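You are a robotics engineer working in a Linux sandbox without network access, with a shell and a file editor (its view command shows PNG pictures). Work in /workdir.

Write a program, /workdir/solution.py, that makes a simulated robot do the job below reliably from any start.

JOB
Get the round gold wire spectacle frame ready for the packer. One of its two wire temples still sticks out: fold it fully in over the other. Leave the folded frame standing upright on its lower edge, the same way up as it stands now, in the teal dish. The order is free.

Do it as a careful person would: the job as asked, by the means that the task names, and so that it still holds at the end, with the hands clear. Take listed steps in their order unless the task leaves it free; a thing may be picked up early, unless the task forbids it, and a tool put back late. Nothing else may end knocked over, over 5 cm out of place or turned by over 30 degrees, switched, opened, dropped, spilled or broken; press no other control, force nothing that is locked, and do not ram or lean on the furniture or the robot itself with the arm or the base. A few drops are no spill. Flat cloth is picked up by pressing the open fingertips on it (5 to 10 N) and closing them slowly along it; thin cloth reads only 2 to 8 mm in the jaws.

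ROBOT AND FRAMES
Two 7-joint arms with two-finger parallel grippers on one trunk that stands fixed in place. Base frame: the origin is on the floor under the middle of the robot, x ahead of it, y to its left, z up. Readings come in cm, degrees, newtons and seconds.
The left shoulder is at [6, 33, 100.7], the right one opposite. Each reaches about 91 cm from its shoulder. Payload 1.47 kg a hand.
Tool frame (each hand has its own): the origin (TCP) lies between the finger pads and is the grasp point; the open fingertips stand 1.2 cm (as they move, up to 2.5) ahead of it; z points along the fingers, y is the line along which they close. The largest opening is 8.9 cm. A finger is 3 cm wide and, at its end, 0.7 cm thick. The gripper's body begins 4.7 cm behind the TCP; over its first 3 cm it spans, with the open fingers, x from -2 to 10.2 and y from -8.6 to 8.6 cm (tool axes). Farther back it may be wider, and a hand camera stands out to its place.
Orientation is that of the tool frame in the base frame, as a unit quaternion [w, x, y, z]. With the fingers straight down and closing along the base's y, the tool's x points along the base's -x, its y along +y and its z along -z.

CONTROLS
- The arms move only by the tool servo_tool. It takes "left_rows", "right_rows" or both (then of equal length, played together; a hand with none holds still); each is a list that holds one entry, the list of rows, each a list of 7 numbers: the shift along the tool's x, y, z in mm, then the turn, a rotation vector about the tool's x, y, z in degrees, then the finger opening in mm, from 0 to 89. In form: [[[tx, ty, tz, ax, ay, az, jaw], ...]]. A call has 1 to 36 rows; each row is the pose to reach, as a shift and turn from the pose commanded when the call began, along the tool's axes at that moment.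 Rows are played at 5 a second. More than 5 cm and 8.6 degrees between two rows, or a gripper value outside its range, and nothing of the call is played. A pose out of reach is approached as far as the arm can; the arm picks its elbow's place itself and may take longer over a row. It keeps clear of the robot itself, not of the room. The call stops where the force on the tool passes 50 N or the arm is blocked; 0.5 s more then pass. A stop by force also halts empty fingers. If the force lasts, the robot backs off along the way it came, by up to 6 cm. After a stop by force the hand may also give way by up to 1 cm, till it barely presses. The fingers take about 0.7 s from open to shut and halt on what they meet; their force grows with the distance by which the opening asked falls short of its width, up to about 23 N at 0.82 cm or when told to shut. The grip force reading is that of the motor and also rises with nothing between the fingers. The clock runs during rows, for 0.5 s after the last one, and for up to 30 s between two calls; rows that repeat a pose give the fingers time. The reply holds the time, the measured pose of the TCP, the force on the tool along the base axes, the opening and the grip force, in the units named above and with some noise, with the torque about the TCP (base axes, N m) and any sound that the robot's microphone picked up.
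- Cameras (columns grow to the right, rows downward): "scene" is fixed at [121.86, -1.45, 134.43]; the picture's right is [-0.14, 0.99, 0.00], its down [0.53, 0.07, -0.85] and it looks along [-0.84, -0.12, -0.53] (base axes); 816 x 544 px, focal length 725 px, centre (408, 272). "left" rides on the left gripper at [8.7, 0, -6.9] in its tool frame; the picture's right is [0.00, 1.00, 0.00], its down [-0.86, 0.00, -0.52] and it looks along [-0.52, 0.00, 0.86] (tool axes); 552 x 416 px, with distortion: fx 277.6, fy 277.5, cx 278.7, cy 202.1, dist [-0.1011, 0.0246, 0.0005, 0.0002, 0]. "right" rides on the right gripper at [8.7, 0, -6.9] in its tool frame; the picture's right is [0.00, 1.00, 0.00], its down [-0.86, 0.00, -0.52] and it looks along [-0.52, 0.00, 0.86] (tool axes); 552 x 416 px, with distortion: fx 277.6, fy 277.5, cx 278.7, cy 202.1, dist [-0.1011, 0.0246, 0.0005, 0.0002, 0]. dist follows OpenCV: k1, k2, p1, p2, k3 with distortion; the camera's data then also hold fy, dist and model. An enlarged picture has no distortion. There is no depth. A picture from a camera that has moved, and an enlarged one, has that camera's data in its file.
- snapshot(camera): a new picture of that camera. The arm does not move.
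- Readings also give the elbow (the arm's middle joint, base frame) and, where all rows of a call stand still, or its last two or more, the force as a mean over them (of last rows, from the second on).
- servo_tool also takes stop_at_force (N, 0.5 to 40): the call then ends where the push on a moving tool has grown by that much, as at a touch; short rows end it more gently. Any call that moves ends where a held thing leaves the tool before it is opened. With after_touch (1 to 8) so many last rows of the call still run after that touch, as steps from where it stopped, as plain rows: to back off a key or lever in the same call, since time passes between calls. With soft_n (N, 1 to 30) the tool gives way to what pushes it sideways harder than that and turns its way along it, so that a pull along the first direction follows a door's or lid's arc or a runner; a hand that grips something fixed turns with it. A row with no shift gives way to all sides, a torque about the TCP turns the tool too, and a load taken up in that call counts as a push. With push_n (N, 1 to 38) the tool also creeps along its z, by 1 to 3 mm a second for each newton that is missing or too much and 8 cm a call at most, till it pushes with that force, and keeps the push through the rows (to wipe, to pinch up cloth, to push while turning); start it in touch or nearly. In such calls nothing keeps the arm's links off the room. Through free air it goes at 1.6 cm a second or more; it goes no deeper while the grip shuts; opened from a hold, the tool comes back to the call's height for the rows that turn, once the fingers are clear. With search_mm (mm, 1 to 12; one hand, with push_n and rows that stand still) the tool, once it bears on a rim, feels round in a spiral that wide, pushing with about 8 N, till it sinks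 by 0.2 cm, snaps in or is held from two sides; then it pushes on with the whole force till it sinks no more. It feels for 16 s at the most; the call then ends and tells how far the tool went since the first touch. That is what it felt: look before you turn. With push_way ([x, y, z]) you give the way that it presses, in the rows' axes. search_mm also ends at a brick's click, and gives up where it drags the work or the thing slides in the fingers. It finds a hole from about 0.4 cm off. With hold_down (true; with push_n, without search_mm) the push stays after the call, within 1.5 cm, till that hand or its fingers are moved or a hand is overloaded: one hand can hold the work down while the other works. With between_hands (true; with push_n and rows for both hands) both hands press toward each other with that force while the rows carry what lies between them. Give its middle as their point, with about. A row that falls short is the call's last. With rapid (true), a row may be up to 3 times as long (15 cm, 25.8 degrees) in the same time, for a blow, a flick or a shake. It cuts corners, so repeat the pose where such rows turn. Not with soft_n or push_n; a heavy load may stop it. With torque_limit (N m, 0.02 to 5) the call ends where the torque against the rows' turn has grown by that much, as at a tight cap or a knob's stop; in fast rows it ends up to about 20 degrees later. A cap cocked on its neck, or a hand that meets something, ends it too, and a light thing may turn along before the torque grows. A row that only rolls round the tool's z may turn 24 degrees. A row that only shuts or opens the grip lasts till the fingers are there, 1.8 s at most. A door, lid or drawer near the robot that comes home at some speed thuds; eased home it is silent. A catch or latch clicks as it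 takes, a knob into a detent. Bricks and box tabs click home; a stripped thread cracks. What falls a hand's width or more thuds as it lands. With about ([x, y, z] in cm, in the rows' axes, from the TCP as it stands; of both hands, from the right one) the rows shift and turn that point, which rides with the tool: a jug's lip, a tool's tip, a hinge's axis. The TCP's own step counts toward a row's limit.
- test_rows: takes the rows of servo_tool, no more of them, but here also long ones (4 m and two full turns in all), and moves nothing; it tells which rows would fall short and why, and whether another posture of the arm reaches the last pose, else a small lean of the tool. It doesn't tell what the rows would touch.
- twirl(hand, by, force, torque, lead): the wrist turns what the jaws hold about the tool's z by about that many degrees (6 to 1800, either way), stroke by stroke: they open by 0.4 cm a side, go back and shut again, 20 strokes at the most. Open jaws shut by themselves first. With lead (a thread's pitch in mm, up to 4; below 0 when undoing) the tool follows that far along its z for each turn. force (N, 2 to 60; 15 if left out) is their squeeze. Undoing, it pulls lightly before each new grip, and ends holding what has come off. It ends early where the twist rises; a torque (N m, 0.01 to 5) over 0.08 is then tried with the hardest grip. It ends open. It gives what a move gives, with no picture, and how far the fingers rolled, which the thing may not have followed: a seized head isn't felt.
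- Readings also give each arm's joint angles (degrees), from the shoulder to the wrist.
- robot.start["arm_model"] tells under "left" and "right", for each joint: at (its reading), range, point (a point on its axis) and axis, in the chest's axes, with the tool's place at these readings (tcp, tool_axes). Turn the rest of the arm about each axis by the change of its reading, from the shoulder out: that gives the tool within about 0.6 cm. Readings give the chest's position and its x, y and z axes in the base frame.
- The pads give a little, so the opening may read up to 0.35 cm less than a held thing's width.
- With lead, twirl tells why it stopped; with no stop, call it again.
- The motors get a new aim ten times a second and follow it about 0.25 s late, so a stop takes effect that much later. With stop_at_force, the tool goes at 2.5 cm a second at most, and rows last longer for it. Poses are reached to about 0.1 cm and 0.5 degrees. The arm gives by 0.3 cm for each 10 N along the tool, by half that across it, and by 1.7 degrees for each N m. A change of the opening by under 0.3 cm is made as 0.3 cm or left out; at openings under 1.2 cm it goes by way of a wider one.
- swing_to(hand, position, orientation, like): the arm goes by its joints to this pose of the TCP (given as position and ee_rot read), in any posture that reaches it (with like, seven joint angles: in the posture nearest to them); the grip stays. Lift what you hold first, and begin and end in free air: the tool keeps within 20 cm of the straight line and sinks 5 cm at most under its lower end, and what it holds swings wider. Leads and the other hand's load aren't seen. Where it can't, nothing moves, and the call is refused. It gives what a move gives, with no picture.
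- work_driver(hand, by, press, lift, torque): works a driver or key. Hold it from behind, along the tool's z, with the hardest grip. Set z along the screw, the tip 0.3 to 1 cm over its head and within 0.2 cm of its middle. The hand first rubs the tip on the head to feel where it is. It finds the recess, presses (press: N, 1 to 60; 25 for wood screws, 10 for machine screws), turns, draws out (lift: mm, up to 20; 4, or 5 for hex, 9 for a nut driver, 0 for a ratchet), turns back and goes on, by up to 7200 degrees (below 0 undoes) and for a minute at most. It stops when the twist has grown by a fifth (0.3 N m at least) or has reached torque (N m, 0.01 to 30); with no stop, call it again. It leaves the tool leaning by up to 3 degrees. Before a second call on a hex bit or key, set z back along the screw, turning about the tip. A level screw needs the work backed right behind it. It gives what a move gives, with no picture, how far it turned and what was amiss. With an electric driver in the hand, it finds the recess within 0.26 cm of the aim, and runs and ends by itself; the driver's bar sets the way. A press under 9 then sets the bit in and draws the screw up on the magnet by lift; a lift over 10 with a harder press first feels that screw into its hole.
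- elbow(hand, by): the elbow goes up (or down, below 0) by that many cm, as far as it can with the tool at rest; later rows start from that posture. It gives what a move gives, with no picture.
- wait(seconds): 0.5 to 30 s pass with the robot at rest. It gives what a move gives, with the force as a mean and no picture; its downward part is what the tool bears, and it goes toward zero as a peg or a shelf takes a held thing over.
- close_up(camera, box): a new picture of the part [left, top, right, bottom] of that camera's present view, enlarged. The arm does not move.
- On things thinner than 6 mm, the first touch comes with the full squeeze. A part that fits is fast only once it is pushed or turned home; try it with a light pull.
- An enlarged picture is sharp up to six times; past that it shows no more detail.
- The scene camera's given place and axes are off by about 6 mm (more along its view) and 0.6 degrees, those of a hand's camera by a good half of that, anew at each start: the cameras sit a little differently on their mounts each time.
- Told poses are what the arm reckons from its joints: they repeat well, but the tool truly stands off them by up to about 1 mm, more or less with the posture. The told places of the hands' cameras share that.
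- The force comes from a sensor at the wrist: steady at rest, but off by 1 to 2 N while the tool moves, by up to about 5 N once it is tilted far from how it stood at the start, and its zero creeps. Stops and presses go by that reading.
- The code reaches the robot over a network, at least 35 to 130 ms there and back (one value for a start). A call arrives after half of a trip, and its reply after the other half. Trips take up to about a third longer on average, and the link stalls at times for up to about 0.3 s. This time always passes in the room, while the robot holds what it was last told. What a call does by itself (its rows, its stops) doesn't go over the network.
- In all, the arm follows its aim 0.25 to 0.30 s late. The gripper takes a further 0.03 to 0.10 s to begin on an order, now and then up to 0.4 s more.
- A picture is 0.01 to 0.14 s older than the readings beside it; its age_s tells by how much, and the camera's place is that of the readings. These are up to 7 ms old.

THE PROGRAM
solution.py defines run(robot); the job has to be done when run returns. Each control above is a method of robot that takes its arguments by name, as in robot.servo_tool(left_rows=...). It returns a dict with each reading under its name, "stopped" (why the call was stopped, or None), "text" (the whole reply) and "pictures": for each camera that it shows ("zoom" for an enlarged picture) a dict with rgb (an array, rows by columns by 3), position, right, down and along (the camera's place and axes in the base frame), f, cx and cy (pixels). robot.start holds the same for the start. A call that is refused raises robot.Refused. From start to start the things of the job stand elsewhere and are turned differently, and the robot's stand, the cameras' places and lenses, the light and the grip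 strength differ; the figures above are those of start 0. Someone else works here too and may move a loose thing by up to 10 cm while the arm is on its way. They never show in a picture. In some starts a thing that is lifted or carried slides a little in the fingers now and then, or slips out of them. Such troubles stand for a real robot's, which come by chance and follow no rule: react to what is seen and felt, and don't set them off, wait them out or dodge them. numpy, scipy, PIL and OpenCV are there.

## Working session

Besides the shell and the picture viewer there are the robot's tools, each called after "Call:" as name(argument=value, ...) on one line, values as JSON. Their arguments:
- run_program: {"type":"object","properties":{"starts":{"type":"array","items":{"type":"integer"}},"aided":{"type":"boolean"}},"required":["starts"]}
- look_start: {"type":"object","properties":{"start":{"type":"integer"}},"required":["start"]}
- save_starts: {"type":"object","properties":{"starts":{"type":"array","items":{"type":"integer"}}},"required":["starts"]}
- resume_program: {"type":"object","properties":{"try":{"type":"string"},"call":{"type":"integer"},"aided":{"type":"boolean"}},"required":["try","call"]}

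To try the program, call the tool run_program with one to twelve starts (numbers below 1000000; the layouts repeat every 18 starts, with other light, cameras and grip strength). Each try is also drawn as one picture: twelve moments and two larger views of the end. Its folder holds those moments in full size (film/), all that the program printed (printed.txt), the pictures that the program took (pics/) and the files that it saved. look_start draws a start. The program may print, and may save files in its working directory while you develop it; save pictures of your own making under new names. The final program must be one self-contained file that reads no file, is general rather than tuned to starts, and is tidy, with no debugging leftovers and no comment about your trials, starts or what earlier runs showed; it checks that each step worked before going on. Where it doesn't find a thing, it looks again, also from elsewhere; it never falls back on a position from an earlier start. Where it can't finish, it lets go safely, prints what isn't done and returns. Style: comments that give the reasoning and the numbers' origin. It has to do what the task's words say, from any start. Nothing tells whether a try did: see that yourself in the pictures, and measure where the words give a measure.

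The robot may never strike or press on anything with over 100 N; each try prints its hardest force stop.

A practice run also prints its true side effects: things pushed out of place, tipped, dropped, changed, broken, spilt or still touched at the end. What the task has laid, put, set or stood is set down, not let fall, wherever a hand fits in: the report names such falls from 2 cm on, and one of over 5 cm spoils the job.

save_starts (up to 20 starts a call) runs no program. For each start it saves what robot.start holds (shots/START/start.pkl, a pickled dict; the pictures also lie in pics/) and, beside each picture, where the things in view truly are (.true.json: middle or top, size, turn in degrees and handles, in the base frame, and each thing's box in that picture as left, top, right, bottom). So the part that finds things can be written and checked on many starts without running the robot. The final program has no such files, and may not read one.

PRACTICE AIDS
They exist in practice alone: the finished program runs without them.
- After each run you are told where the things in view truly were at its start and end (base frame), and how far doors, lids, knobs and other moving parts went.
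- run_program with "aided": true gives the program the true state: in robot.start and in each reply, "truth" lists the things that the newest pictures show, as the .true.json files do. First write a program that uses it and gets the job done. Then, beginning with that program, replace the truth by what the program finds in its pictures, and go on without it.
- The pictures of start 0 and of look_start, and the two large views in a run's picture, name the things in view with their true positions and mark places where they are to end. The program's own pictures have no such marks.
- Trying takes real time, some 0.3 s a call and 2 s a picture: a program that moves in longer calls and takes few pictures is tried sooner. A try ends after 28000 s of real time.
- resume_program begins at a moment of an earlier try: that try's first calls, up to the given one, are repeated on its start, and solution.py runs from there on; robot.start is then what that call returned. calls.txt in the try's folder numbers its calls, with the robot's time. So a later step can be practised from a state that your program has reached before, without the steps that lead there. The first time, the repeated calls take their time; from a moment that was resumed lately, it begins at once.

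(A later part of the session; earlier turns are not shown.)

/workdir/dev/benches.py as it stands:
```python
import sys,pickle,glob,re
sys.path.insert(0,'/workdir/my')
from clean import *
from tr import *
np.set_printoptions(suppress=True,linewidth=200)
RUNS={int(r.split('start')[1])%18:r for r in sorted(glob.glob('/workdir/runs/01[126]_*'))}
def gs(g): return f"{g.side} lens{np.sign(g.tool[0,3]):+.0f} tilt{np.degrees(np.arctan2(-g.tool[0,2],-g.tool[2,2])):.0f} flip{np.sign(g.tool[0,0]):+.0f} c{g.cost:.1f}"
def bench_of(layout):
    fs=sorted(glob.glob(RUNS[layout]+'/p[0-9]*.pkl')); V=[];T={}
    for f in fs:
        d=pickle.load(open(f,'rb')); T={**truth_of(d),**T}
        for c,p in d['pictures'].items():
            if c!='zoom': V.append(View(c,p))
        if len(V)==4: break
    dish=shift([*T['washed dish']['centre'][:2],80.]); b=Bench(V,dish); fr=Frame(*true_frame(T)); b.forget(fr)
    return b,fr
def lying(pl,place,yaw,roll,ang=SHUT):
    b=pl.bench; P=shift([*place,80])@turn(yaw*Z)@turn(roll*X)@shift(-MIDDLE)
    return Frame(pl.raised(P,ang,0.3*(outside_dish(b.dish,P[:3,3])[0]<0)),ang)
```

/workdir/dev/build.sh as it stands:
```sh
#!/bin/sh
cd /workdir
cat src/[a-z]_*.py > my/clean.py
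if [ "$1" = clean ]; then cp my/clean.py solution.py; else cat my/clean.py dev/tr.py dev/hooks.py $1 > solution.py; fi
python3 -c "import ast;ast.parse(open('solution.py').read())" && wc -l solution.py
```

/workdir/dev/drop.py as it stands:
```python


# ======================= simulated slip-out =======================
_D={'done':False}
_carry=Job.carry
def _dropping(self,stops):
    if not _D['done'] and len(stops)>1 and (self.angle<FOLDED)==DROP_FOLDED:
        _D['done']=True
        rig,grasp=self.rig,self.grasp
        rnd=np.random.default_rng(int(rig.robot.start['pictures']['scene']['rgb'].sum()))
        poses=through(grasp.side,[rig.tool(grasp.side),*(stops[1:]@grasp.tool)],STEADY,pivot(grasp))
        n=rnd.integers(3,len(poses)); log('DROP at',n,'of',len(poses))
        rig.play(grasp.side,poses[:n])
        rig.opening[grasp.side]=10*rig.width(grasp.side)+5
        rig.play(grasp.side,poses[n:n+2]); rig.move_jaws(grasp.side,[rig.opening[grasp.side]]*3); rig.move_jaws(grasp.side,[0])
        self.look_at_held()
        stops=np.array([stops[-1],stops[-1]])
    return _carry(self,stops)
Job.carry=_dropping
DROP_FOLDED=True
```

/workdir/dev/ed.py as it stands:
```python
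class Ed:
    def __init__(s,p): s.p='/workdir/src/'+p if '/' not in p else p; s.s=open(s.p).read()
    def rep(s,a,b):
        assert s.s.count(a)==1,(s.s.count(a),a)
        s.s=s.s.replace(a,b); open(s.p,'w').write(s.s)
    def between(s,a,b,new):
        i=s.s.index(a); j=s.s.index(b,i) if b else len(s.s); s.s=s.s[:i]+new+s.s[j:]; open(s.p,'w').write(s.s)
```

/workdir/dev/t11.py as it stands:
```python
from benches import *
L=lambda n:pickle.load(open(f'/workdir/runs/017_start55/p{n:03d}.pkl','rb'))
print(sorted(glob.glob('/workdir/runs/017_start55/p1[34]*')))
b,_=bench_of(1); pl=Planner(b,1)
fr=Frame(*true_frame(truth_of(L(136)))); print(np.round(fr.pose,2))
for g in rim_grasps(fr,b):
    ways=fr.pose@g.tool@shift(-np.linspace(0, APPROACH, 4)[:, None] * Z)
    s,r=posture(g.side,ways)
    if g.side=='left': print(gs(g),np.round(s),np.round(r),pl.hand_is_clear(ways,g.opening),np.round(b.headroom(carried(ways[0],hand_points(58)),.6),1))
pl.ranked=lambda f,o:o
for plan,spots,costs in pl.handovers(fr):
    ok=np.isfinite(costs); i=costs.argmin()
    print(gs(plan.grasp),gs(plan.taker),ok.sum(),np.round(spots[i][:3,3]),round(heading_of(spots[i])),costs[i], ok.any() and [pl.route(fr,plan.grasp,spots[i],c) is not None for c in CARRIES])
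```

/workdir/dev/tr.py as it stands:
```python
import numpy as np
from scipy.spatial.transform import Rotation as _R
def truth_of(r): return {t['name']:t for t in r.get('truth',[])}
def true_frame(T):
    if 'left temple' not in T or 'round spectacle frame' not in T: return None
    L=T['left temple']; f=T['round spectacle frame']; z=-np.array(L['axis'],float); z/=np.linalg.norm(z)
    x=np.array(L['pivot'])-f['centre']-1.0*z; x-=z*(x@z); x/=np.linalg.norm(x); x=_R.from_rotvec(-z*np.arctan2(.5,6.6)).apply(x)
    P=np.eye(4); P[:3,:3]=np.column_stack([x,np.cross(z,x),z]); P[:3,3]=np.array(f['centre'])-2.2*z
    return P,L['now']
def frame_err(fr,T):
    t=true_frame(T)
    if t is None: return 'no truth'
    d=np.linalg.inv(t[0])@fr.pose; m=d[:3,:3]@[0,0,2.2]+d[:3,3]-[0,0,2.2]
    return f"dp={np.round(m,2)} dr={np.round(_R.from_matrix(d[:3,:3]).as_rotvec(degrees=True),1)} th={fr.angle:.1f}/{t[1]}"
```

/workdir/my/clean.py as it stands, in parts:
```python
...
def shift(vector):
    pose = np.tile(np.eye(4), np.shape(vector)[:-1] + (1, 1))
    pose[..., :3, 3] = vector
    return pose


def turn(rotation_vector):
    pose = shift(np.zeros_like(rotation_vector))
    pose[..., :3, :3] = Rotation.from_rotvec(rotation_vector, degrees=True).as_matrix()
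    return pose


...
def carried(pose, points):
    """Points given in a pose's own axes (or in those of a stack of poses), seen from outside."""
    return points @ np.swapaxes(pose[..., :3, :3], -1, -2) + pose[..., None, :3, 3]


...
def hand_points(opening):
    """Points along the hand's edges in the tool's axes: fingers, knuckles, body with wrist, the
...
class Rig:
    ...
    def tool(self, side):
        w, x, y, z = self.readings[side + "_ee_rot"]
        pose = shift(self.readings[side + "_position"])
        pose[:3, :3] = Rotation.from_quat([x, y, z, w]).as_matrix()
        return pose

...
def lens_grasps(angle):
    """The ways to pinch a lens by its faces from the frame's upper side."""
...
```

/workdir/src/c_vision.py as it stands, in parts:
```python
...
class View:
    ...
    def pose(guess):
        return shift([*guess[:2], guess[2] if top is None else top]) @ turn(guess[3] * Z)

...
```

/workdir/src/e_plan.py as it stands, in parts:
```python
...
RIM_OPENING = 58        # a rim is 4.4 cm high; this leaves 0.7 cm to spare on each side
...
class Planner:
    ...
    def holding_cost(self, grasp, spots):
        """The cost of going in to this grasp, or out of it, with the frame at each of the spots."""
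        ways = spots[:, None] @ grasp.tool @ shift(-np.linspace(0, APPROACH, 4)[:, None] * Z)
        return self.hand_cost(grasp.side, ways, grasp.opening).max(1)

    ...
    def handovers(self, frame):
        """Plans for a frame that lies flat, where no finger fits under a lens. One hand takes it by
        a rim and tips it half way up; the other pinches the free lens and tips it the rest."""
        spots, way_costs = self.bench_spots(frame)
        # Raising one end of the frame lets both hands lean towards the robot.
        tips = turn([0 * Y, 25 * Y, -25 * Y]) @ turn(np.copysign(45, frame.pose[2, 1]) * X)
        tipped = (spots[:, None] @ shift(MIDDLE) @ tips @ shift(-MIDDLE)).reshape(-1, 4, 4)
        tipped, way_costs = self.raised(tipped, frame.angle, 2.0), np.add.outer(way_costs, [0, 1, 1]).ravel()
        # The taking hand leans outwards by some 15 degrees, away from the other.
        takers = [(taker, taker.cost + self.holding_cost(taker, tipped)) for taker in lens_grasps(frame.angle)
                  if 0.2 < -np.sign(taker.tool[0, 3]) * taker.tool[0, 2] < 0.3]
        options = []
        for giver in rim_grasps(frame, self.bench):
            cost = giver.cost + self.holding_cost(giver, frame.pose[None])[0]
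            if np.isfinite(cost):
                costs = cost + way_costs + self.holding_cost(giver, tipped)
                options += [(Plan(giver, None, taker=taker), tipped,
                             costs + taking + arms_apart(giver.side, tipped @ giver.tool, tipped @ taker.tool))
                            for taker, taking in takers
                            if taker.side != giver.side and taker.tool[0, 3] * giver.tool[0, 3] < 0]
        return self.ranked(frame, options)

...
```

View /workdir/my/t7.png

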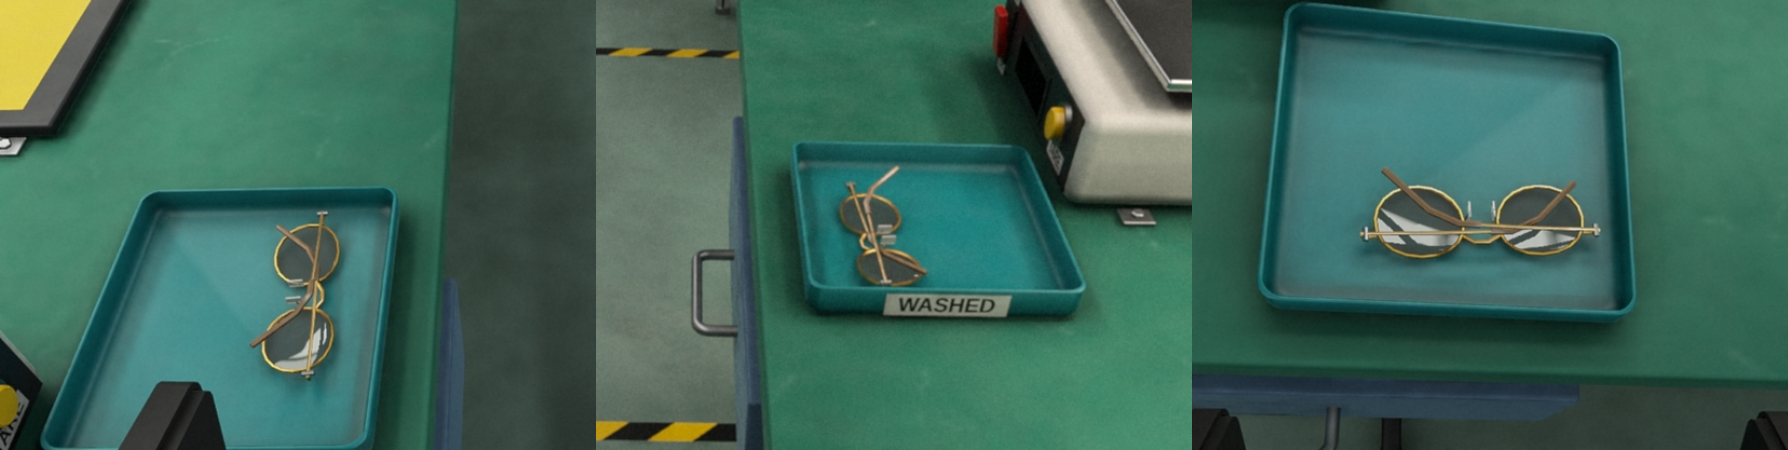

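```bash
cd /workdir && dev/edit <<'EOF'
from ed import Ed
e=Ed('e_plan.py')
e.rep('''            cost = giver.cost + self.holding_cost(giver, frame.pose[None])[0]
''','''            # The map's margins around the dish's thin wall would rule out most frames that lie inside
            # it. The fingers feel their way in, so they may come 1 cm nearer at a price.
            roomy, tight = (self.holding_cost(giver._replace(opening=RIM_OPENING - less), frame.pose[None])[0]
                            for less in (0, 20))
            cost = giver.cost + min(roomy, tight + 3)
''')
EOF
sed -i 's/^DROP_FOLDED=.*/DROP_FOLDED=False/' dev/drop.py; dev/build.sh dev/drop.py; cd dev; python3 t11.py | tail -8
```

```text
1390 solution.py
left lens-1 tilt-5 flip-1 c1.9 right lens+1 tilt15 flip+1 c6.0 0 [ 67. -24.  82.] -75 inf False
left lens-1 tilt-5 flip-1 c1.9 right lens+1 tilt15 flip+1 c9.0 0 [ 67. -24.  82.] -75 inf False
left lens-1 tilt-5 flip-1 c1.9 right lens+1 tilt15 flip-1 c6.0 0 [ 67. -24.  82.] -75 inf False
left lens-1 tilt-5 flip-1 c1.9 right lens+1 tilt15 flip-1 c9.0 0 [ 67. -24.  82.] -75 inf False
left lens-1 tilt-88 flip-1 c6.9 right lens+1 tilt15 flip+1 c6.0 0 [ 67. -24.  82.] -75 inf False
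left lens-1 tilt-88 flip-1 c6.9 right lens+1 tilt15 flip+1 c9.0 0 [ 67. -24.  82.] -75 inf False
left lens-1 tilt-88 flip-1 c6.9 right lens+1 tilt15 flip-1 c6.0 0 [ 67. -24.  82.] -75 inf False
left lens-1 tilt-88 flip-1 c6.9 right lens+1 tilt15 flip-1 c9.0 0 [ 67. -24.  82.] -75 inf False
```

Call:
run_program(starts=[60,61,63,64,65,66], aided=true)

```text
start 60: the program ran to its end; ended at 215 s after 163 calls; force stops 0; side effects: none; picture: runs/018_start60/film.png
truly, at the start (base frame, cm): left temple middle [47.8, -12.0, 82.4], turned to 90.0 degrees (shut 8.0, open 90.0); round spectacle frame middle [56.1, -4.7, 82.2], turned 168.0 degrees; washed dish middle [53.0, 12.0, 81.1], turned 0.0 degrees; parts scale tare button middle [63.3, 20.5, 84.5], slid to -0.0 (shut 0.0, open 0.4); glasses case lid middle [51.0, -40.0, 84.8], turned to -0.0 degrees (shut 0.0, open 100.0); right temple middle [54.2, -4.8, 82.4], turned to 0.0 degrees (shut 0.0, open 90.0); glasses case middle [51.0, -40.0, 81.4], turned -90.0 degrees; parts scale power switch middle [63.2, 40.0, 83.5], turned to -0.0 degrees (shut 0.0, open 20.0); packing bench left drawer middle [57.0, 25.0, 64.8], slid to 0.0 (shut 0.0, open 34.0); parts scale pan middle [82.0, 30.0, 88.8], slid to -0.0 (shut -0.1, open 1.2)
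truly, at the end (base frame, cm): left temple middle [52.0, 13.4, 82.8], turned to 8.0 degrees (shut 8.0, open 90.0); round spectacle frame middle [53.8, 11.9, 82.6], turned 4.0 degrees; washed dish middle [53.0, 12.0, 81.1], turned 0.0 degrees; glasses case lid middle [51.0, -40.0, 84.8], turned to -0.0 degrees (shut 0.0, open 100.0); glasses case middle [51.0, -40.0, 81.4], turned -90.0 degrees; parts scale tare button middle [63.3, 20.5, 84.5], slid to -0.0 (shut 0.0, open 0.4); right temple middle [55.5, 12.5, 82.8], turned to 0.0 degrees (shut 0.0, open 90.0); parts scale power switch middle [63.2, 40.0, 83.5], turned to -0.0 degrees (shut 0.0, open 20.0); parts scale pan middle [82.0, 30.0, 88.8], slid to -0.0 (shut -0.1, open 1.2); label printer power switch middle [75.2, -57.2, 84.1], turned to -0.0 degrees (shut 0.0, open 20.0)
truly, parts that move: left temple turns from 8 (shut) to 90 (open) degrees: 90 at the start, 8 to 90 on the way, 8 at the end; parts scale tare button slides from 0 (shut) to 4 (open) mm: -0 at the start, -0 to -0 on the way, -0 at the end; glasses case lid turns from 0 (shut) to 100 (open) degrees: -0 at the start, -0 to -0 on the way, -0 at the end; right temple turns from 0 (shut) to 90 (open) degrees: 0 at the start, 0 to 2 on the way, 0 at the end; parts scale power switch turns from 0 (shut) to 20 (open) degrees: -0 at the start, -0 to -0 on the way, -0 at the end; packing bench left drawer slides from 0 (shut) to 340 (open) mm: 0 at the start, 0 to 0 on the way, 0 at the end; parts scale pan slides from -1 (shut) to 12 (open) mm: -0 at the start, -0 to -0 on the way, -0 at the end; label printer power switch turns from 0 (shut) to 20 (open) degrees: -0 at the start, -0 to -0 on the way, -0 at the end
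Setback: the frame is not in the fingers
Done: the folded frame stands upright in the dish.

start 61: the program ran to its end; ended at 289 s after 207 calls; force stops 0; side effects: none; picture: runs/018_start61/film.png
truly, at the start (base frame, cm): left temple middle [49.5, 6.5, 78.4], turned to 89.8 degrees (shut 8.0, open 90.0); round spectacle frame middle [59.0, 2.3, 82.0], turned 107.0 degrees; washed dish middle [63.0, 22.0, 81.1], turned 0.0 degrees; right temple middle [58.1, 3.9, 82.0], turned to 0.0 degrees (shut 0.0, open 90.0); glasses case lid middle [61.0, -30.0, 84.8], turned to -0.0 degrees (shut 0.0, open 100.0); parts scale tare button middle [73.3, 30.5, 84.5], slid to -0.0 (shut 0.0, open 0.4); glasses case middle [61.0, -30.0, 81.4], turned -90.0 degrees; white inner box middle [59.0, 25.8, 64.8], turned -90.0 degrees
truly, at the end (base frame, cm): left temple middle [61.1, 20.6, 82.8], turned to 8.0 degrees (shut 8.0, open 90.0); round spectacle frame middle [63.3, 21.5, 82.6], turned 68.0 degrees; washed dish middle [63.0, 22.0, 81.1], turned 0.0 degrees; glasses case lid middle [61.0, -30.0, 84.8], turned to -0.0 degrees (shut 0.0, open 100.0); right temple middle [63.5, 23.3, 82.8], turned to 0.0 degrees (shut 0.0, open 90.0); glasses case middle [61.0, -30.0, 81.4], turned -90.0 degrees; parts scale tare button middle [73.3, 30.5, 84.5], slid to -0.0 (shut 0.0, open 0.4)
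truly, parts that move: left temple turns from 8 (shut) to 90 (open) degrees: 89.8 at the start, 8 to 90 on the way, 8 at the end; right temple turns from 0 (shut) to 90 (open) degrees: 0 at the start, 0 to 0.4 on the way, 0 at the end; glasses case lid turns from 0 (shut) to 100 (open) degrees: -0 at the start, -0 to -0 on the way, -0 at the end; parts scale tare button slides from 0 (shut) to 4 (open) mm: -0 at the start, -0 to -0 on the way, -0 at the end; label printer power switch turns from 0 (shut) to 20 (open) degrees: -0 at the start, -0 to -0 on the way, -0 at the end; parts scale power switch turns from 0 (shut) to 20 (open) degrees: -0 at the start, -0 to -0 on the way, -0 at the end; packing bench left drawer slides from 0 (shut) to 340 (open) mm: 0 at the start, 0 to 0 on the way, 0 at the end; bar code reader power switch turns from 0 (shut) to 20 (open) degrees: -0 at the start, -0 to -0 on the way, -0 at the end
Setback: the frame is not in the fingers
Done: the folded frame stands upright in the dish.

start 63: the program ran to its end; ended at 182 s after 143 calls; force stops 0; side effects: none; picture: runs/018_start63/film.png
truly, at the start (base frame, cm): left temple middle [81.3, -44.9, 82.4], turned to 90.0 degrees (shut 8.0, open 90.0); round spectacle frame middle [81.3, -33.9, 82.2], turned -144.0 degrees; washed dish middle [73.0, 12.0, 81.1], turned 0.0 degrees; parts scale tare button middle [83.3, 20.5, 84.5], slid to -0.0 (shut 0.0, open 0.4)
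truly, at the end (base frame, cm): left temple middle [73.3, 14.4, 82.8], turned to 8.0 degrees (shut 8.0, open 90.0); round spectacle frame middle [73.1, 12.0, 82.6], turned -52.0 degrees; washed dish middle [73.0, 12.0, 81.1], turned 0.0 degrees; glasses case lid middle [71.0, -40.0, 84.8], turned to -0.0 degrees (shut 0.0, open 100.0); glasses case middle [71.0, -40.0, 81.4], turned -90.0 degrees; right temple middle [74.5, 10.9, 82.8], turned to 0.0 degrees (shut 0.0, open 90.0); parts scale tare button middle [83.3, 20.5, 84.5], slid to -0.0 (shut 0.0, open 0.4)
truly, parts that move: left temple turns from 8 (shut) to 90 (open) degrees: 90 at the start, 8 to 90 on the way, 8 at the end; parts scale tare button slides from 0 (shut) to 4 (open) mm: -0 at the start, -0 to -0 on the way, -0 at the end; parts scale power switch turns from 0 (shut) to 20 (open) degrees: -0 at the start, -0 to -0 on the way, -0 at the end; glasses case lid turns from 0 (shut) to 100 (open) degrees: -0 at the start, -0 to -0 on the way, -0 at the end; right temple turns from 0 (shut) to 90 (open) degrees: 0 at the start, 0 to 1.1 on the way, 0 at the end; label printer power switch turns from 0 (shut) to 20 (open) degrees: -0 at the start, -0 to -0 on the way, -0 at the end; bar code reader power switch turns from 0 (shut) to 20 (open) degrees: -0 at the start, -0 to -0 on the way, -0 at the end; label printer lid turns from 0 (shut) to 98 (open) degrees: -0 at the start, -0 to -0 on the way, -0 at the end
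Setback: the frame is not in the fingers
Done: the folded frame stands upright in the dish.

start 64: the program ran to its end; ended at 186 s after 139 calls; force stops 0; side effects: none; picture: runs/018_start64/film.png
truly, at the start (base frame, cm): left temple middle [79.8, -48.2, 82.4], turned to 90.0 degrees (shut 8.0, open 90.0); round spectacle frame middle [75.7, -38.0, 82.2], turned -121.0 degrees; washed dish middle [68.0, 7.0, 81.1], turned 0.0 degrees; glasses case lid middle [66.0, -45.0, 84.8], turned to -0.0 degrees (shut 0.0, open 100.0); glasses case middle [66.0, -45.0, 81.4], turned -90.0 degrees; parts scale tare button middle [78.3, 15.5, 84.5], slid to -0.0 (shut 0.0, open 0.4); right temple middle [75.2, -39.7, 82.4], turned to 0.0 degrees (shut 0.0, open 90.0)
truly, at the end (base frame, cm): left temple middle [67.9, 8.7, 82.8], turned to 8.0 degrees (shut 8.0, open 90.0); round spectacle frame middle [68.1, 6.3, 82.6], turned -42.0 degrees; washed dish middle [68.0, 7.0, 81.1], turned 0.0 degrees; glasses case lid middle [65.9, -45.1, 84.8], turned to -0.0 degrees (shut 0.0, open 100.0); glasses case middle [66.0, -45.1, 81.4], turned -90.0 degrees; right temple middle [69.7, 5.5, 82.8], turned to 0.0 degrees (shut 0.0, open 90.0); parts scale tare button middle [78.3, 15.5, 84.5], slid to -0.0 (shut 0.0, open 0.4); parts scale power switch middle [78.1, 35.0, 83.5], turned to -0.0 degrees (shut 0.0, open 20.0)
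truly, parts that move: left temple turns from 8 (shut) to 90 (open) degrees: 90 at the start, 8 to 90 on the way, 8 at the end; glasses case lid turns from 0 (shut) to 100 (open) degrees: -0 at the start, -0 to -0 on the way, -0 at the end; parts scale tare button slides from 0 (shut) to 4 (open) mm: -0 at the start, -0 to -0 on the way, -0 at the end; right temple turns from 0 (shut) to 90 (open) degrees: 0 at the start, 0 to 0.9 on the way, 0 at the end; parts scale power switch turns from 0 (shut) to 20 (open) degrees: -0 at the start, -0 to -0 on the way, -0 at the end; label printer power switch turns from 0 (shut) to 20 (open) degrees: -0 at the start, -0 to -0 on the way, -0 at the end; bar code reader power switch turns from 0 (shut) to 20 (open) degrees: -0 at the start, -0 to -0 on the way, -0 at the end; label printer lid turns from 0 (shut) to 98 (open) degrees: -0 at the start, -0 to -0 on the way, -0 at the end
Setback: the frame is not in the fingers
Done: the folded frame stands upright in the dish.

start 65: the program ran to its end; ended at 210 s after 168 calls; force stops 0; side effects: none; picture: runs/018_start65/film.png
truly, at the start (base frame, cm): left temple middle [62.8, -16.8, 82.4], turned to 90.0 degrees (shut 8.0, open 90.0); round spectacle frame middle [70.1, -8.4, 82.2], turned 176.0 degrees; washed dish middle [58.0, 7.0, 81.1], turned 0.0 degrees; glasses case lid middle [56.0, -45.0, 84.8], turned to -0.0 degrees (shut 0.0, open 100.0); glasses case middle [56.0, -45.0, 81.4], turned -90.0 degrees; parts scale tare button middle [68.3, 15.5, 84.5], slid to -0.0 (shut 0.0, open 0.4); right temple middle [68.2, -8.7, 82.4], turned to 0.0 degrees (shut 0.0, open 90.0); parts scale power switch middle [68.2, 35.0, 83.5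], turned to -0.0 degrees (shut 0.0, open 20.0); white inner box middle [54.0, 10.8, 64.8], turned -90.0 degrees; packing bench left drawer middle [62.0, 20.0, 64.8], slid to 0.0 (shut 0.0, open 34.0)
truly, at the end (base frame, cm): left temple middle [57.9, 10.7, 82.8], turned to 8.0 degrees (shut 8.0, open 90.0); round spectacle frame middle [57.4, 8.4, 82.6], turned -59.0 degrees; washed dish middle [58.0, 7.0, 81.1], turned 0.0 degrees; glasses case lid middle [56.0, -45.0, 84.8], turned to -0.0 degrees (shut 0.0, open 100.0); glasses case middle [56.0, -45.0, 81.4], turned -90.0 degrees; parts scale tare button middle [68.3, 15.5, 84.5], slid to -0.0 (shut 0.0, open 0.4); right temple middle [58.7, 7.2, 82.8], turned to 0.0 degrees (shut 0.0, open 90.0); parts scale power switch middle [68.2, 35.0, 83.5], turned to -0.0 degrees (shut 0.0, open 20.0); parts scale pan middle [87.0, 25.0, 88.8], slid to -0.0 (shut -0.1, open 1.2)
truly, parts that move: left temple turns from 8 (shut) to 90 (open) degrees: 90 at the start, 8 to 90 on the way, 8 at the end; glasses case lid turns from 0 (shut) to 100 (open) degrees: -0 at the start, -0 to -0 on the way, -0 at the end; parts scale tare button slides from 0 (shut) to 4 (open) mm: -0 at the start, -0 to -0 on the way, -0 at the end; right temple turns from 0 (shut) to 90 (open) degrees: 0 at the start, 0 to 0.8 on the way, 0 at the end; parts scale power switch turns from 0 (shut) to 20 (open) degrees: -0 at the start, -0 to -0 on the way, -0 at the end; packing bench left drawer slides from 0 (shut) to 340 (open) mm: 0 at the start, 0 to 0 on the way, 0 at the end; parts scale pan slides from -1 (shut) to 12 (open) mm: -0 at the start, -0 to -0 on the way, -0 at the end; label printer power switch turns from 0 (shut)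 to 20 (open) degrees: -0 at the start, -0 to -0 on the way, -0 at the end
Setback: the frame is not in the fingers
Done: the folded frame stands upright in the dish.

start 66: the program ran to its end; ended at 148 s after 109 calls; force stops 0; side effects: none; picture: runs/018_start66/film.png
truly, at the start (base frame, cm): left temple middle [78.9, -7.1, 82.4], turned to 90.0 degrees (shut 8.0, open 90.0); round spectacle frame middle [83.1, -17.3, 82.2], turned 59.0 degrees; washed dish middle [68.0, 7.0, 81.1], turned 0.0 degrees; parts scale tare button middle [78.3, 15.5, 84.5], slid to -0.0 (shut 0.0, open 0.4); glasses case lid middle [66.0, -45.0, 84.8], turned to -0.0 degrees (shut 0.0, open 100.0); glasses case middle [66.0, -45.0, 81.4], turned -90.0 degrees; white inner box middle [64.0, 10.8, 64.8], turned -90.0 degrees
truly, at the end (base frame, cm): left temple middle [67.5, 9.2, 82.8], turned to 8.0 degrees (shut 8.0, open 90.0); round spectacle frame middle [67.8, 6.9, 82.6], turned -38.0 degrees; washed dish middle [68.0, 7.0, 81.1], turned 0.0 degrees; glasses case lid middle [66.0, -45.0, 84.8], turned to -0.0 degrees (shut 0.0, open 100.0); glasses case middle [66.0, -45.0, 81.4], turned -90.0 degrees; right temple middle [69.5, 6.2, 82.8], turned to 0.0 degrees (shut 0.0, open 90.0); parts scale tare button middle [78.3, 15.5, 84.5], slid to -0.0 (shut 0.0, open 0.4); parts scale power switch middle [78.2, 35.0, 83.5], turned to -0.0 degrees (shut 0.0, open 20.0)
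truly, parts that move: left temple turns from 8 (shut) to 90 (open) degrees: 90 at the start, 8 to 90 on the way, 8 at the end; parts scale tare button slides from 0 (shut) to 4 (open) mm: -0 at the start, -0 to -0 on the way, -0 at the end; glasses case lid turns from 0 (shut) to 100 (open) degrees: -0 at the start, -0 to -0 on the way, -0 at the end; parts scale power switch turns from 0 (shut) to 20 (open) degrees: -0 at the start, -0 to -0 on the way, -0 at the end; right temple turns from 0 (shut) to 90 (open) degrees: 0 at the start, 0 to 0.5 on the way, 0 at the end; bar code reader power switch turns from 0 (shut) to 20 (open) degrees: -0 at the start, -0 to -0 on the way, -0 at the end; label printer power switch turns from 0 (shut) to 20 (open) degrees: -0 at the start, -0 to -0 on the way, -0 at the end; packing bench left drawer slides from 0 (shut) to 340 (open) mm: 0 at the start, 0 to 0 on the way, 0 at the end
Setback: the frame is not in the fingers
Done: the folded frame stands upright in the dish.
```

```bash
cd /workdir/dev; python3 t11.py | tail -n +18 | awk '{ if ($11!=0) print }' | cut -c1-170| head; python3 t11.py | tail -n +18 | cut -c1-70 | awk '{print $1,$2,$3,$4}' | uniq -c; cd ../runs; grep -E "CHOOSE|SETBACK|SURVEY|END|REFUSED|swing|IS_GOOD False|DROP" 018_start64/log.txt | cut -c1-200; grep -E "n=" 018_start64/log.txt | sed -n 3,14p | cut -c1-200
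```

```text
left lens+1 tilt-88 flip+1 c6.9 right lens-1 tilt-15 flip+1 c5.0 39 [69. 29. 84.] 0 20.9363077938415 [True, True, True]
left lens+1 tilt-88 flip+1 c6.9 right lens-1 tilt-15 flip+1 c3.0 39 [69. 29. 84.] 0 18.704779531542854 [True, True, True]
left lens+1 tilt-88 flip+1 c6.9 right lens-1 tilt-15 flip-1 c5.0 8 [69. 29. 82.] -15 23.786835703797763 [True, True, True]
left lens+1 tilt-88 flip+1 c6.9 right lens-1 tilt-15 flip-1 c3.0 8 [69. 29. 82.] -15 21.118398059922576 [True, True, True]
left lens+1 tilt-88 flip-1 c6.9 right lens-1 tilt-15 flip+1 c5.0 4 [ 71. -13.  82.] 15 26.942359581542977 [False, False, False]
left lens+1 tilt-88 flip-1 c6.9 right lens-1 tilt-15 flip+1 c3.0 3 [ 71. -13.  82.] 15 24.942359581542977 [False, False, False]
left lens-1 tilt-5 flip+1 c1.9 right lens+1 tilt15 flip+1 c6.0 17 [ 72. -11.  84.] -15 18.803033125596375 [False, False, False]
left lens-1 tilt-5 flip+1 c1.9 right lens+1 tilt15 flip+1 c9.0 17 [ 72. -11.  84.] -15 21.80303312559637 [False, False, False]
left lens-1 tilt-88 flip+1 c6.9 right lens+1 tilt15 flip+1 c6.0 44 [ 70. -11.  84.] -30 20.412671124251414 [True, True, True]
left lens-1 tilt-88 flip+1 c6.9 right lens+1 tilt15 flip+1 c9.0 44 [ 70. -11.  84.] -30 23.412671124251414 [True, True, True]
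      4 left lens+1 tilt-88 flip+1
      4 left lens+1 tilt-88 flip-1
      4 left lens-1 tilt-5 flip+1
      4 left lens-1 tilt-88 flip+1
      4 left lens-1 tilt-5 flip-1
      4 left lens-1 tilt-88 flip-1
[  15.5 #9] SURVEY dish err [ 0.4 -0.1 -0.3] todo ['the temple is not folded in', 'the frame is not in the dish'] th=89.8 tilt=0.3
[  22.7 #14] CHOOSE right lens-1 tilt35 flip-1 open31 c2.1 [] folds=False taker=None stops=4 to [ 63.6 -12.   84.1] yaw -90
[  34.8 #21] DROP at 10 of 29
[  41.5 #25] SETBACK the frame is not in the fingers
[  47.6 #34] SURVEY dish err [ 0.6 -0.1 -0.3] todo ['the temple is not folded in', 'the frame is not in the dish'] th=85.2 tilt=0.3
[  55.3 #39] CHOOSE right lens-1 tilt25 flip-1 open31 c0.3 [] folds=False taker=None stops=4 to [ 60.2 -12.   84.2] yaw -90
[  89.1 #65] SURVEY dish err [ 0.5 -0.1 -0.5] todo ['the temple is not folded in', 'the frame is not in the dish'] th=86.1 tilt=0.5
[  96.6 #70] CHOOSE left lens-1 tilt-45 flip+1 open30 c2.7 [(20, 1), (30, 1), (37, 1)] folds=True taker=None stops=4 to [ 60.4 -18.   83.9] yaw -75
[ 163.6 #117] CHOOSE left lens-1 tilt-43 flip+1 open30 c2.7 [(20, 1), (30, 1), (37, 1)] folds=False taker=None stops=4 to [68.3  6.4 84. ] yaw -41
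[ 185.2 #139] SURVEY dish err [ 0.5 -0.1 -0.4] todo [] th=8.1 tilt=0.7
[ 185.2 #139] END th=8.0 tilt=0.8 off=[ 0.1 -0.7  0.4]
[  15.5 #3]   r n=12 [53.22, -46.0, 111.15] w=8.88 F=1 q=90 -48 -99 84 14 94 -103 fr=[ 75.7 -38.   80. ] yaw=-122 tilt=0 th=90.0  
[  18.5 #10]   l n=5 [40.27, 35.97, 111.21] w=8.88 F=0 q=-19 -11 -18 120 48 107 -131 fr=[ 75.7 -38.   80. ] yaw=-122 tilt=0 th=90.0  
[  22.7 #11]   r n=18 [61.94, -43.3, 102.74] w=8.88 F=1 q=48 -9 -55 131 49 9 -52 fr=[ 75.7 -38.   80. ] yaw=-122 tilt=0 th=90.0  
[  27.6 #15]   r n=12 [75.01, -39.57, 90.42] w=8.88 F=1 q=13 50 -46 73 71 76 -103 fr=[ 75.7 -38.   80. ] yaw=-122 tilt=0 th=90.0  
[  28.9 #19]   r n=2 [74.9, -39.42, 90.32] w=3.17 F=1 q=13 49 -46 75 72 75 -104 fr=[ 75.7 -38.   80. ] yaw=-122 tilt=0 th=90.0  
[  32.6 #20]   r n=7 [77.05, -35.92, 84.51] w=3.17 F=1 q=15 56 -43 72 76 70 -104 fr=[ 75.7 -38.   80. ] yaw=-122 tilt=0 th=90.0  
[  34.8 #21]   r n=6 [77.01, -35.9, 84.59] w=1.08 F=2 q=14 56 -43 72 76 71 -104 fr=[ 75.7 -38.   80. ] yaw=-120 tilt=0 th=89.2  
[  37.6 #22]   r n=11 [74.24, -30.53, 88.45] w=1.08 F=1 q=22 48 -45 79 72 73 -105 fr=[ 73.2 -32.7  83.9] yaw=-114 tilt=0 th=89.2 tip=[-3.8  0.1  2.5] z=[-0.57  0.01 -0.82]  
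[  38.9 #23]   r n=3 [73.14, -28.3, 88.67] w=1.56 F=1 q=24 46 -44 82 71 72 -107 fr=[ 73.1 -30.7  80. ] yaw=-129 tilt=0 th=85.1 tip=[-3.3 -1.9  6.6] z=[-0.55 -0.17 -0.82]  
[  40.3 #24]   r n=4 [73.14, -28.32, 88.66] w=1.56 F=1 q=24 46 -44 82 71 72 -107 fr=[ 73.1 -30.7  80. ] yaw=-129 tilt=0 th=85.1 tip=[-3.3 -1.9  6.6] z=[-0.55 -0.17 -0.82]  
[  41.5 #25]   r n=2 [73.14, -28.31, 88.66] w=0.0 F=1 q=24 46 -44 82 71 72 -107 fr=[ 73.1 -30.7  80. ] yaw=-129 tilt=0 th=85.1 tip=[-3.3 -1.9  6.6] z=[-0.55 -0.17 -0.82]  
[  43.6 #26]   r n=7 [71.59, -32.1, 94.42] w=0.0 F=1 q=23 41 -48 81 67 78 -106 fr=[ 73.1 -30.7  80. ] yaw=-129 tilt=0 th=85.1 tip=[ 0.7 -0.7 12.4] z=[-0.55 -0.17 -0.82]  
```

```bash
cd /workdir/dev; python3 - <<'EOF'
import pickle,glob
from tr import *
last=None
for f in sorted(glob.glob('/workdir/runs/018_start64/p[0-9]*.pkl')):
    T=truth_of({'truth':pickle.load(open(f,'rb'))['truth'] or []}); d=T.get('glasses case')
    if d and d['centre']!=last: print(f[-8:],d, T.get('glasses case lid')); last=d['centre']
EOF
grep -E "#(1[5-9]|2[0-9]|3[0-9]|4[0-9])\] +[lr] n" ../runs/018_start64/log.txt | cut -c1-150; ls ../runs/018_start64/film
```

```text
p004.pkl {'name': 'glasses case', 'centre': [66.0, -45.0, 81.4], 'size': [16.6, 6.6, 2.8], 'yaw': -90.0, 'tilt': 0, 'foot_top_z': [80.0, 82.8]} {'name': 'glasses case lid', 'centre': [66.0, -45.0, 84.8], 'handles': [[62.3, -45.0, 83.0]], 'moves': 'turns', 'axis': [0.0, 1.0, 0.0], 'pivot': [69.4, -45.0, 82.8], 'now': -0.0, 'shut_open': [0.0, 100.0]}
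p029.pkl {'name': 'glasses case', 'centre': [66.0, -45.1, 81.4], 'size': [16.6, 6.6, 2.8], 'yaw': -90.0, 'tilt': 0, 'foot_top_z': [80.0, 82.8]} {'name': 'glasses case lid', 'centre': [65.9, -45.1, 84.8], 'handles': [[62.3, -45.1, 83.0]], 'moves': 'turns', 'axis': [0.0, 1.0, 0.0], 'pivot': [69.4, -45.0, 82.8], 'now': -0.0, 'shut_open': [0.0, 100.0]}
[  27.6 #15]   r n=12 [75.01, -39.57, 90.42] w=8.88 F=1 q=13 50 -46 73 71 76 -103 fr=[ 75.7 -38.   80. ] yaw=-122 tilt=0 th=90.0  
[  28.9 #19]   r n=2 [74.9, -39.42, 90.32] w=3.17 F=1 q=13 49 -46 75 72 75 -104 fr=[ 75.7 -38.   80. ] yaw=-122 tilt=0 th=90.0  
[  32.6 #20]   r n=7 [77.05, -35.92, 84.51] w=3.17 F=1 q=15 56 -43 72 76 70 -104 fr=[ 75.7 -38.   80. ] yaw=-122 tilt=0 th=90.0  
[  34.8 #21]   r n=6 [77.01, -35.9, 84.59] w=1.08 F=2 q=14 56 -43 72 76 71 -104 fr=[ 75.7 -38.   80. ] yaw=-120 tilt=0 th=89.2  
[  37.6 #22]   r n=11 [74.24, -30.53, 88.45] w=1.08 F=1 q=22 48 -45 79 72 73 -105 fr=[ 73.2 -32.7  83.9] yaw=-114 tilt=0 th=89.2 tip=[-3.8  0.1  2.5] 
[  38.9 #23]   r n=3 [73.14, -28.3, 88.67] w=1.56 F=1 q=24 46 -44 82 71 72 -107 fr=[ 73.1 -30.7  80. ] yaw=-129 tilt=0 th=85.1 tip=[-3.3 -1.9  6.6] z=
[  40.3 #24]   r n=4 [73.14, -28.32, 88.66] w=1.56 F=1 q=24 46 -44 82 71 72 -107 fr=[ 73.1 -30.7  80. ] yaw=-129 tilt=0 th=85.1 tip=[-3.3 -1.9  6.6] z
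[  41.5 #25]   r n=2 [73.14, -28.31, 88.66] w=0.0 F=1 q=24 46 -44 82 71 72 -107 fr=[ 73.1 -30.7  80. ] yaw=-129 tilt=0 th=85.1 tip=[-3.3 -1.9  6.6] z=
[  43.6 #26]   r n=7 [71.59, -32.1, 94.42] w=0.0 F=1 q=23 41 -48 81 67 78 -106 fr=[ 73.1 -30.7  80. ] yaw=-129 tilt=0 th=85.1 tip=[ 0.7 -0.7 12.4] z=[
[  45.2 #27]   l n=5 [48.09, 23.83, 111.31] w=8.88 F=1 q=-10 -16 -3 124 54 81 -125 fr=[ 73.1 -30.7  80. ] yaw=-129 tilt=0 th=85.1  
[  47.6 #28]   r n=9 [48.04, -39.81, 111.28] w=8.88 F=2 q=25 -5 -59 108 46 96 -135 fr=[ 73.1 -30.7  80. ] yaw=-129 tilt=0 th=85.1  
[  50.9 #35]   l n=5 [40.27, 36.04, 111.23] w=8.88 F=0 q=-18 -11 -20 120 47 107 -131 fr=[ 73.1 -30.7  80. ] yaw=-129 tilt=0 th=85.1  
[  55.3 #36]   r n=19 [59.0, -35.74, 102.73] w=8.88 F=1 q=13 -12 -11 140 50 4 -44 fr=[ 73.1 -30.7  80. ] yaw=-129 tilt=0 th=85.1  
[  60.9 #40]   r n=12 [73.03, -31.11, 91.46] w=8.88 F=1 q=8 33 -15 87 37 52 -75 fr=[ 73.1 -30.7  80. ] yaw=-129 tilt=0 th=85.1  
[  62.2 #44]   r n=2 [73.08, -30.9, 91.27] w=3.17 F=1 q=8 33 -15 87 37 51 -77 fr=[ 73.1 -30.7  80. ] yaw=-129 tilt=0 th=85.1  
[  65.8 #45]   r n=7 [75.02, -28.68, 85.06] w=3.17 F=0 q=9 41 -14 84 41 46 -78 fr=[ 73.1 -30.7  80. ] yaw=-129 tilt=0 th=85.1  
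[  68.7 #46]   r n=6 [75.01, -28.68, 85.05] w=1.08 F=1 q=9 41 -14 84 41 46 -78 fr=[ 73.2 -30.8  80. ] yaw=-128 tilt=0 th=86.1  
[  74.5 #47]   r n=26 [60.31, -9.31, 88.92] w=1.08 F=1 q=21 24 -5 103 34 52 -95 fr=[ 60.2 -12.1  83.9] yaw=-88 tilt=1 th=86.1 tip=[-3.8  0.2  2.8] z=[
00_0s.png
01_23s.png
02_40s.png
03_55s.png
04_74s.png
05_86s.png
06_111s.png
07_121s.png
08_136s.png
09_156s.png
10_171s.png
11_186s.png
```

```bash
cd /workdir/dev; python3 - <<'EOF'
from benches import *
F=shift([75.7,-38,80])@turn(-122*Z)
for g in lens_grasps(90):
    if g.side=='right' and g.tool[0,3]<0 and abs(np.degrees(np.arctan2(-g.tool[0,2],-g.tool[2,2]))-35)<1:
        T=F@g.tool
        for back,op in((0,31),(3,31),(7,89)):
            P=carried(T@shift(-back*Z),hand_points(op))
            d=np.linalg.norm(np.maximum(np.abs(P-[66,-45,82.7])-[3.3,8.3,2.7],0),axis=1)
            print(gs(g),np.round(T[:3,3],1),back,round(d.min(),1),np.round(hand_points(op)[d.argmin()],1))
EOF
python3 - <<'EOF'
import cv2,numpy as np
a=[cv2.imread(f'/workdir/runs/018_start64/film/{n}.png') for n in('01_23s','02_40s')]
cv2.imwrite('/workdir/my/t7.png',np.hstack(a))
EOF
```

```text
right lens-1 tilt35 flip+1 c1.0 [ 76.9 -36.1  84.7] 0 0.0 [12.   1.8 -6. ]
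right lens-1 tilt35 flip+1 c1.0 [ 76.9 -36.1  84.7] 3 0.0 [12.   1.8 -6. ]
right lens-1 tilt35 flip+1 c1.0 [ 76.9 -36.1  84.7] 7 2.4 [1.5 5.2 2.5]
right lens-1 tilt35 flip+1 c4.0 [ 76.8 -36.4  85.1] 0 0.0 [ 9.5  1.8 -6. ]
right lens-1 tilt35 flip+1 c4.0 [ 76.8 -36.4  85.1] 3 0.2 [12.   1.8 -6. ]
right lens-1 tilt35 flip+1 c4.0 [ 76.8 -36.4  85.1] 7 2.7 [1.5 5.2 2.5]
right lens-1 tilt35 flip-1 c1.0 [ 76.9 -36.1  84.7] 0 1.4 [-3.5 -5.  -5. ]
right lens-1 tilt35 flip-1 c1.0 [ 76.9 -36.1  84.7] 3 3.5 [-1.5 -3.  -0.5]
right lens-1 tilt35 flip-1 c1.0 [ 76.9 -36.1  84.7] 7 2.4 [-1.5 -5.2  2.5]
right lens-1 tilt35 flip-1 c4.0 [ 76.8 -36.4  85.1] 0 1.8 [-3.5 -5.  -5. ]
right lens-1 tilt35 flip-1 c4.0 [ 76.8 -36.4  85.1] 3 3.6 [-1.5 -3.  -0.5]
right lens-1 tilt35 flip-1 c4.0 [ 76.8 -36.4  85.1] 7 2.7 [-1.5 -5.2  2.5]
```

```bash
cd /workdir; dev/build.sh; sed -n 120,128p runs/017_start55/calls.txt | cut -c1-150
```

```text
1370 solution.py
120 176.4 s servo_tool
121 181.7 s servo_tool
122 182.9 s servo_tool
123 184.4 s servo_tool
124 185.7 s servo_tool
125 187.7 s servo_tool
126 189.0 s servo_tool
127 192.5 s servo_tool
128 193.5 s servo_tool
```

Call:
resume_program(try="017_start55", call=126, aided=true)

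```text
start 55: the program ran to its end; ended at 580 s after 387 calls; force stops 0; side effects: round spectacle frame was let fall 4 cm into its place; picture: runs/019_start55/film.png
truly, at the start (base frame, cm): left temple middle [62.3, -11.6, 82.3], turned to 90.0 degrees (shut 8.0, open 90.0); round spectacle frame middle [71.8, -6.1, 82.2], turned 157.0 degrees; washed dish middle [73.0, 12.0, 81.1], turned 0.0 degrees; glasses case lid middle [71.0, -40.0, 84.8], turned to -0.0 degrees (shut 0.0, open 100.0); right temple middle [70.0, -5.8, 82.4], turned to 0.0 degrees (shut 0.0, open 90.0); glasses case middle [71.0, -40.0, 81.4], turned -90.0 degrees
truly, at the end (base frame, cm): left temple middle [65.8, -14.3, 82.2], turned to 8.0 degrees (shut 8.0, open 90.0); round spectacle frame middle [67.5, -14.5, 80.6], turned -15.0 degrees; washed dish middle [73.0, 12.0, 81.1], turned 0.0 degrees; glasses case lid middle [71.0, -40.0, 84.8], turned to -0.0 degrees (shut 0.0, open 100.0); glasses case middle [71.0, -40.0, 81.4], turned -90.0 degrees; parts scale tare button middle [83.3, 20.5, 84.5], slid to -0.0 (shut 0.0, open 0.4); parts scale power switch middle [83.2, 40.0, 83.5], turned to -0.0 degrees (shut 0.0, open 20.0)
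truly, parts that move: left temple turns from 8 (shut) to 90 (open) degrees: 90 at the start, 8 to 90 on the way, 8 at the end; glasses case lid turns from 0 (shut) to 100 (open) degrees: -0 at the start, -0 to -0 on the way, -0 at the end; right temple turns from 0 (shut) to 90 (open) degrees: 0 at the start, 0 to 0 on the way, -0 at the end; parts scale tare button slides from 0 (shut) to 4 (open) mm: -0 at the start, -0 to -0 on the way, -0 at the end; parts scale power switch turns from 0 (shut) to 20 (open) degrees: -0 at the start, -0 to -0 on the way, -0 at the end; packing bench left drawer slides from 0 (shut) to 340 (open) mm: 0 at the start, 0 to 0 on the way, 0 at the end; label printer power switch turns from 0 (shut) to 20 (open) degrees: -0 at the start, -0 to -0 on the way, -0 at the end; parts scale pan slides from -1 (shut) to 12 (open) mm: -0 at the start, -0 to -0 on the way, -0 at the end
Setback: the frame is not in the fingers
Setback: the frame is not in the fingers
Setback: no clear way to move the frame was found
Setback: no clear way to move the frame was found
Setback: no clear way to move the frame was found
Setback: no clear way to move the frame was found
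Setback: no clear way to move the frame was found
Setback: no clear way to move the frame was found
Setback: no clear way to move the frame was found
Setback: no clear way to move the frame was found
Setback: no clear way to move the frame was found
Setback: no clear way to move the frame was found
Not done: the frame is not in the dish; the frame is not upright.
```

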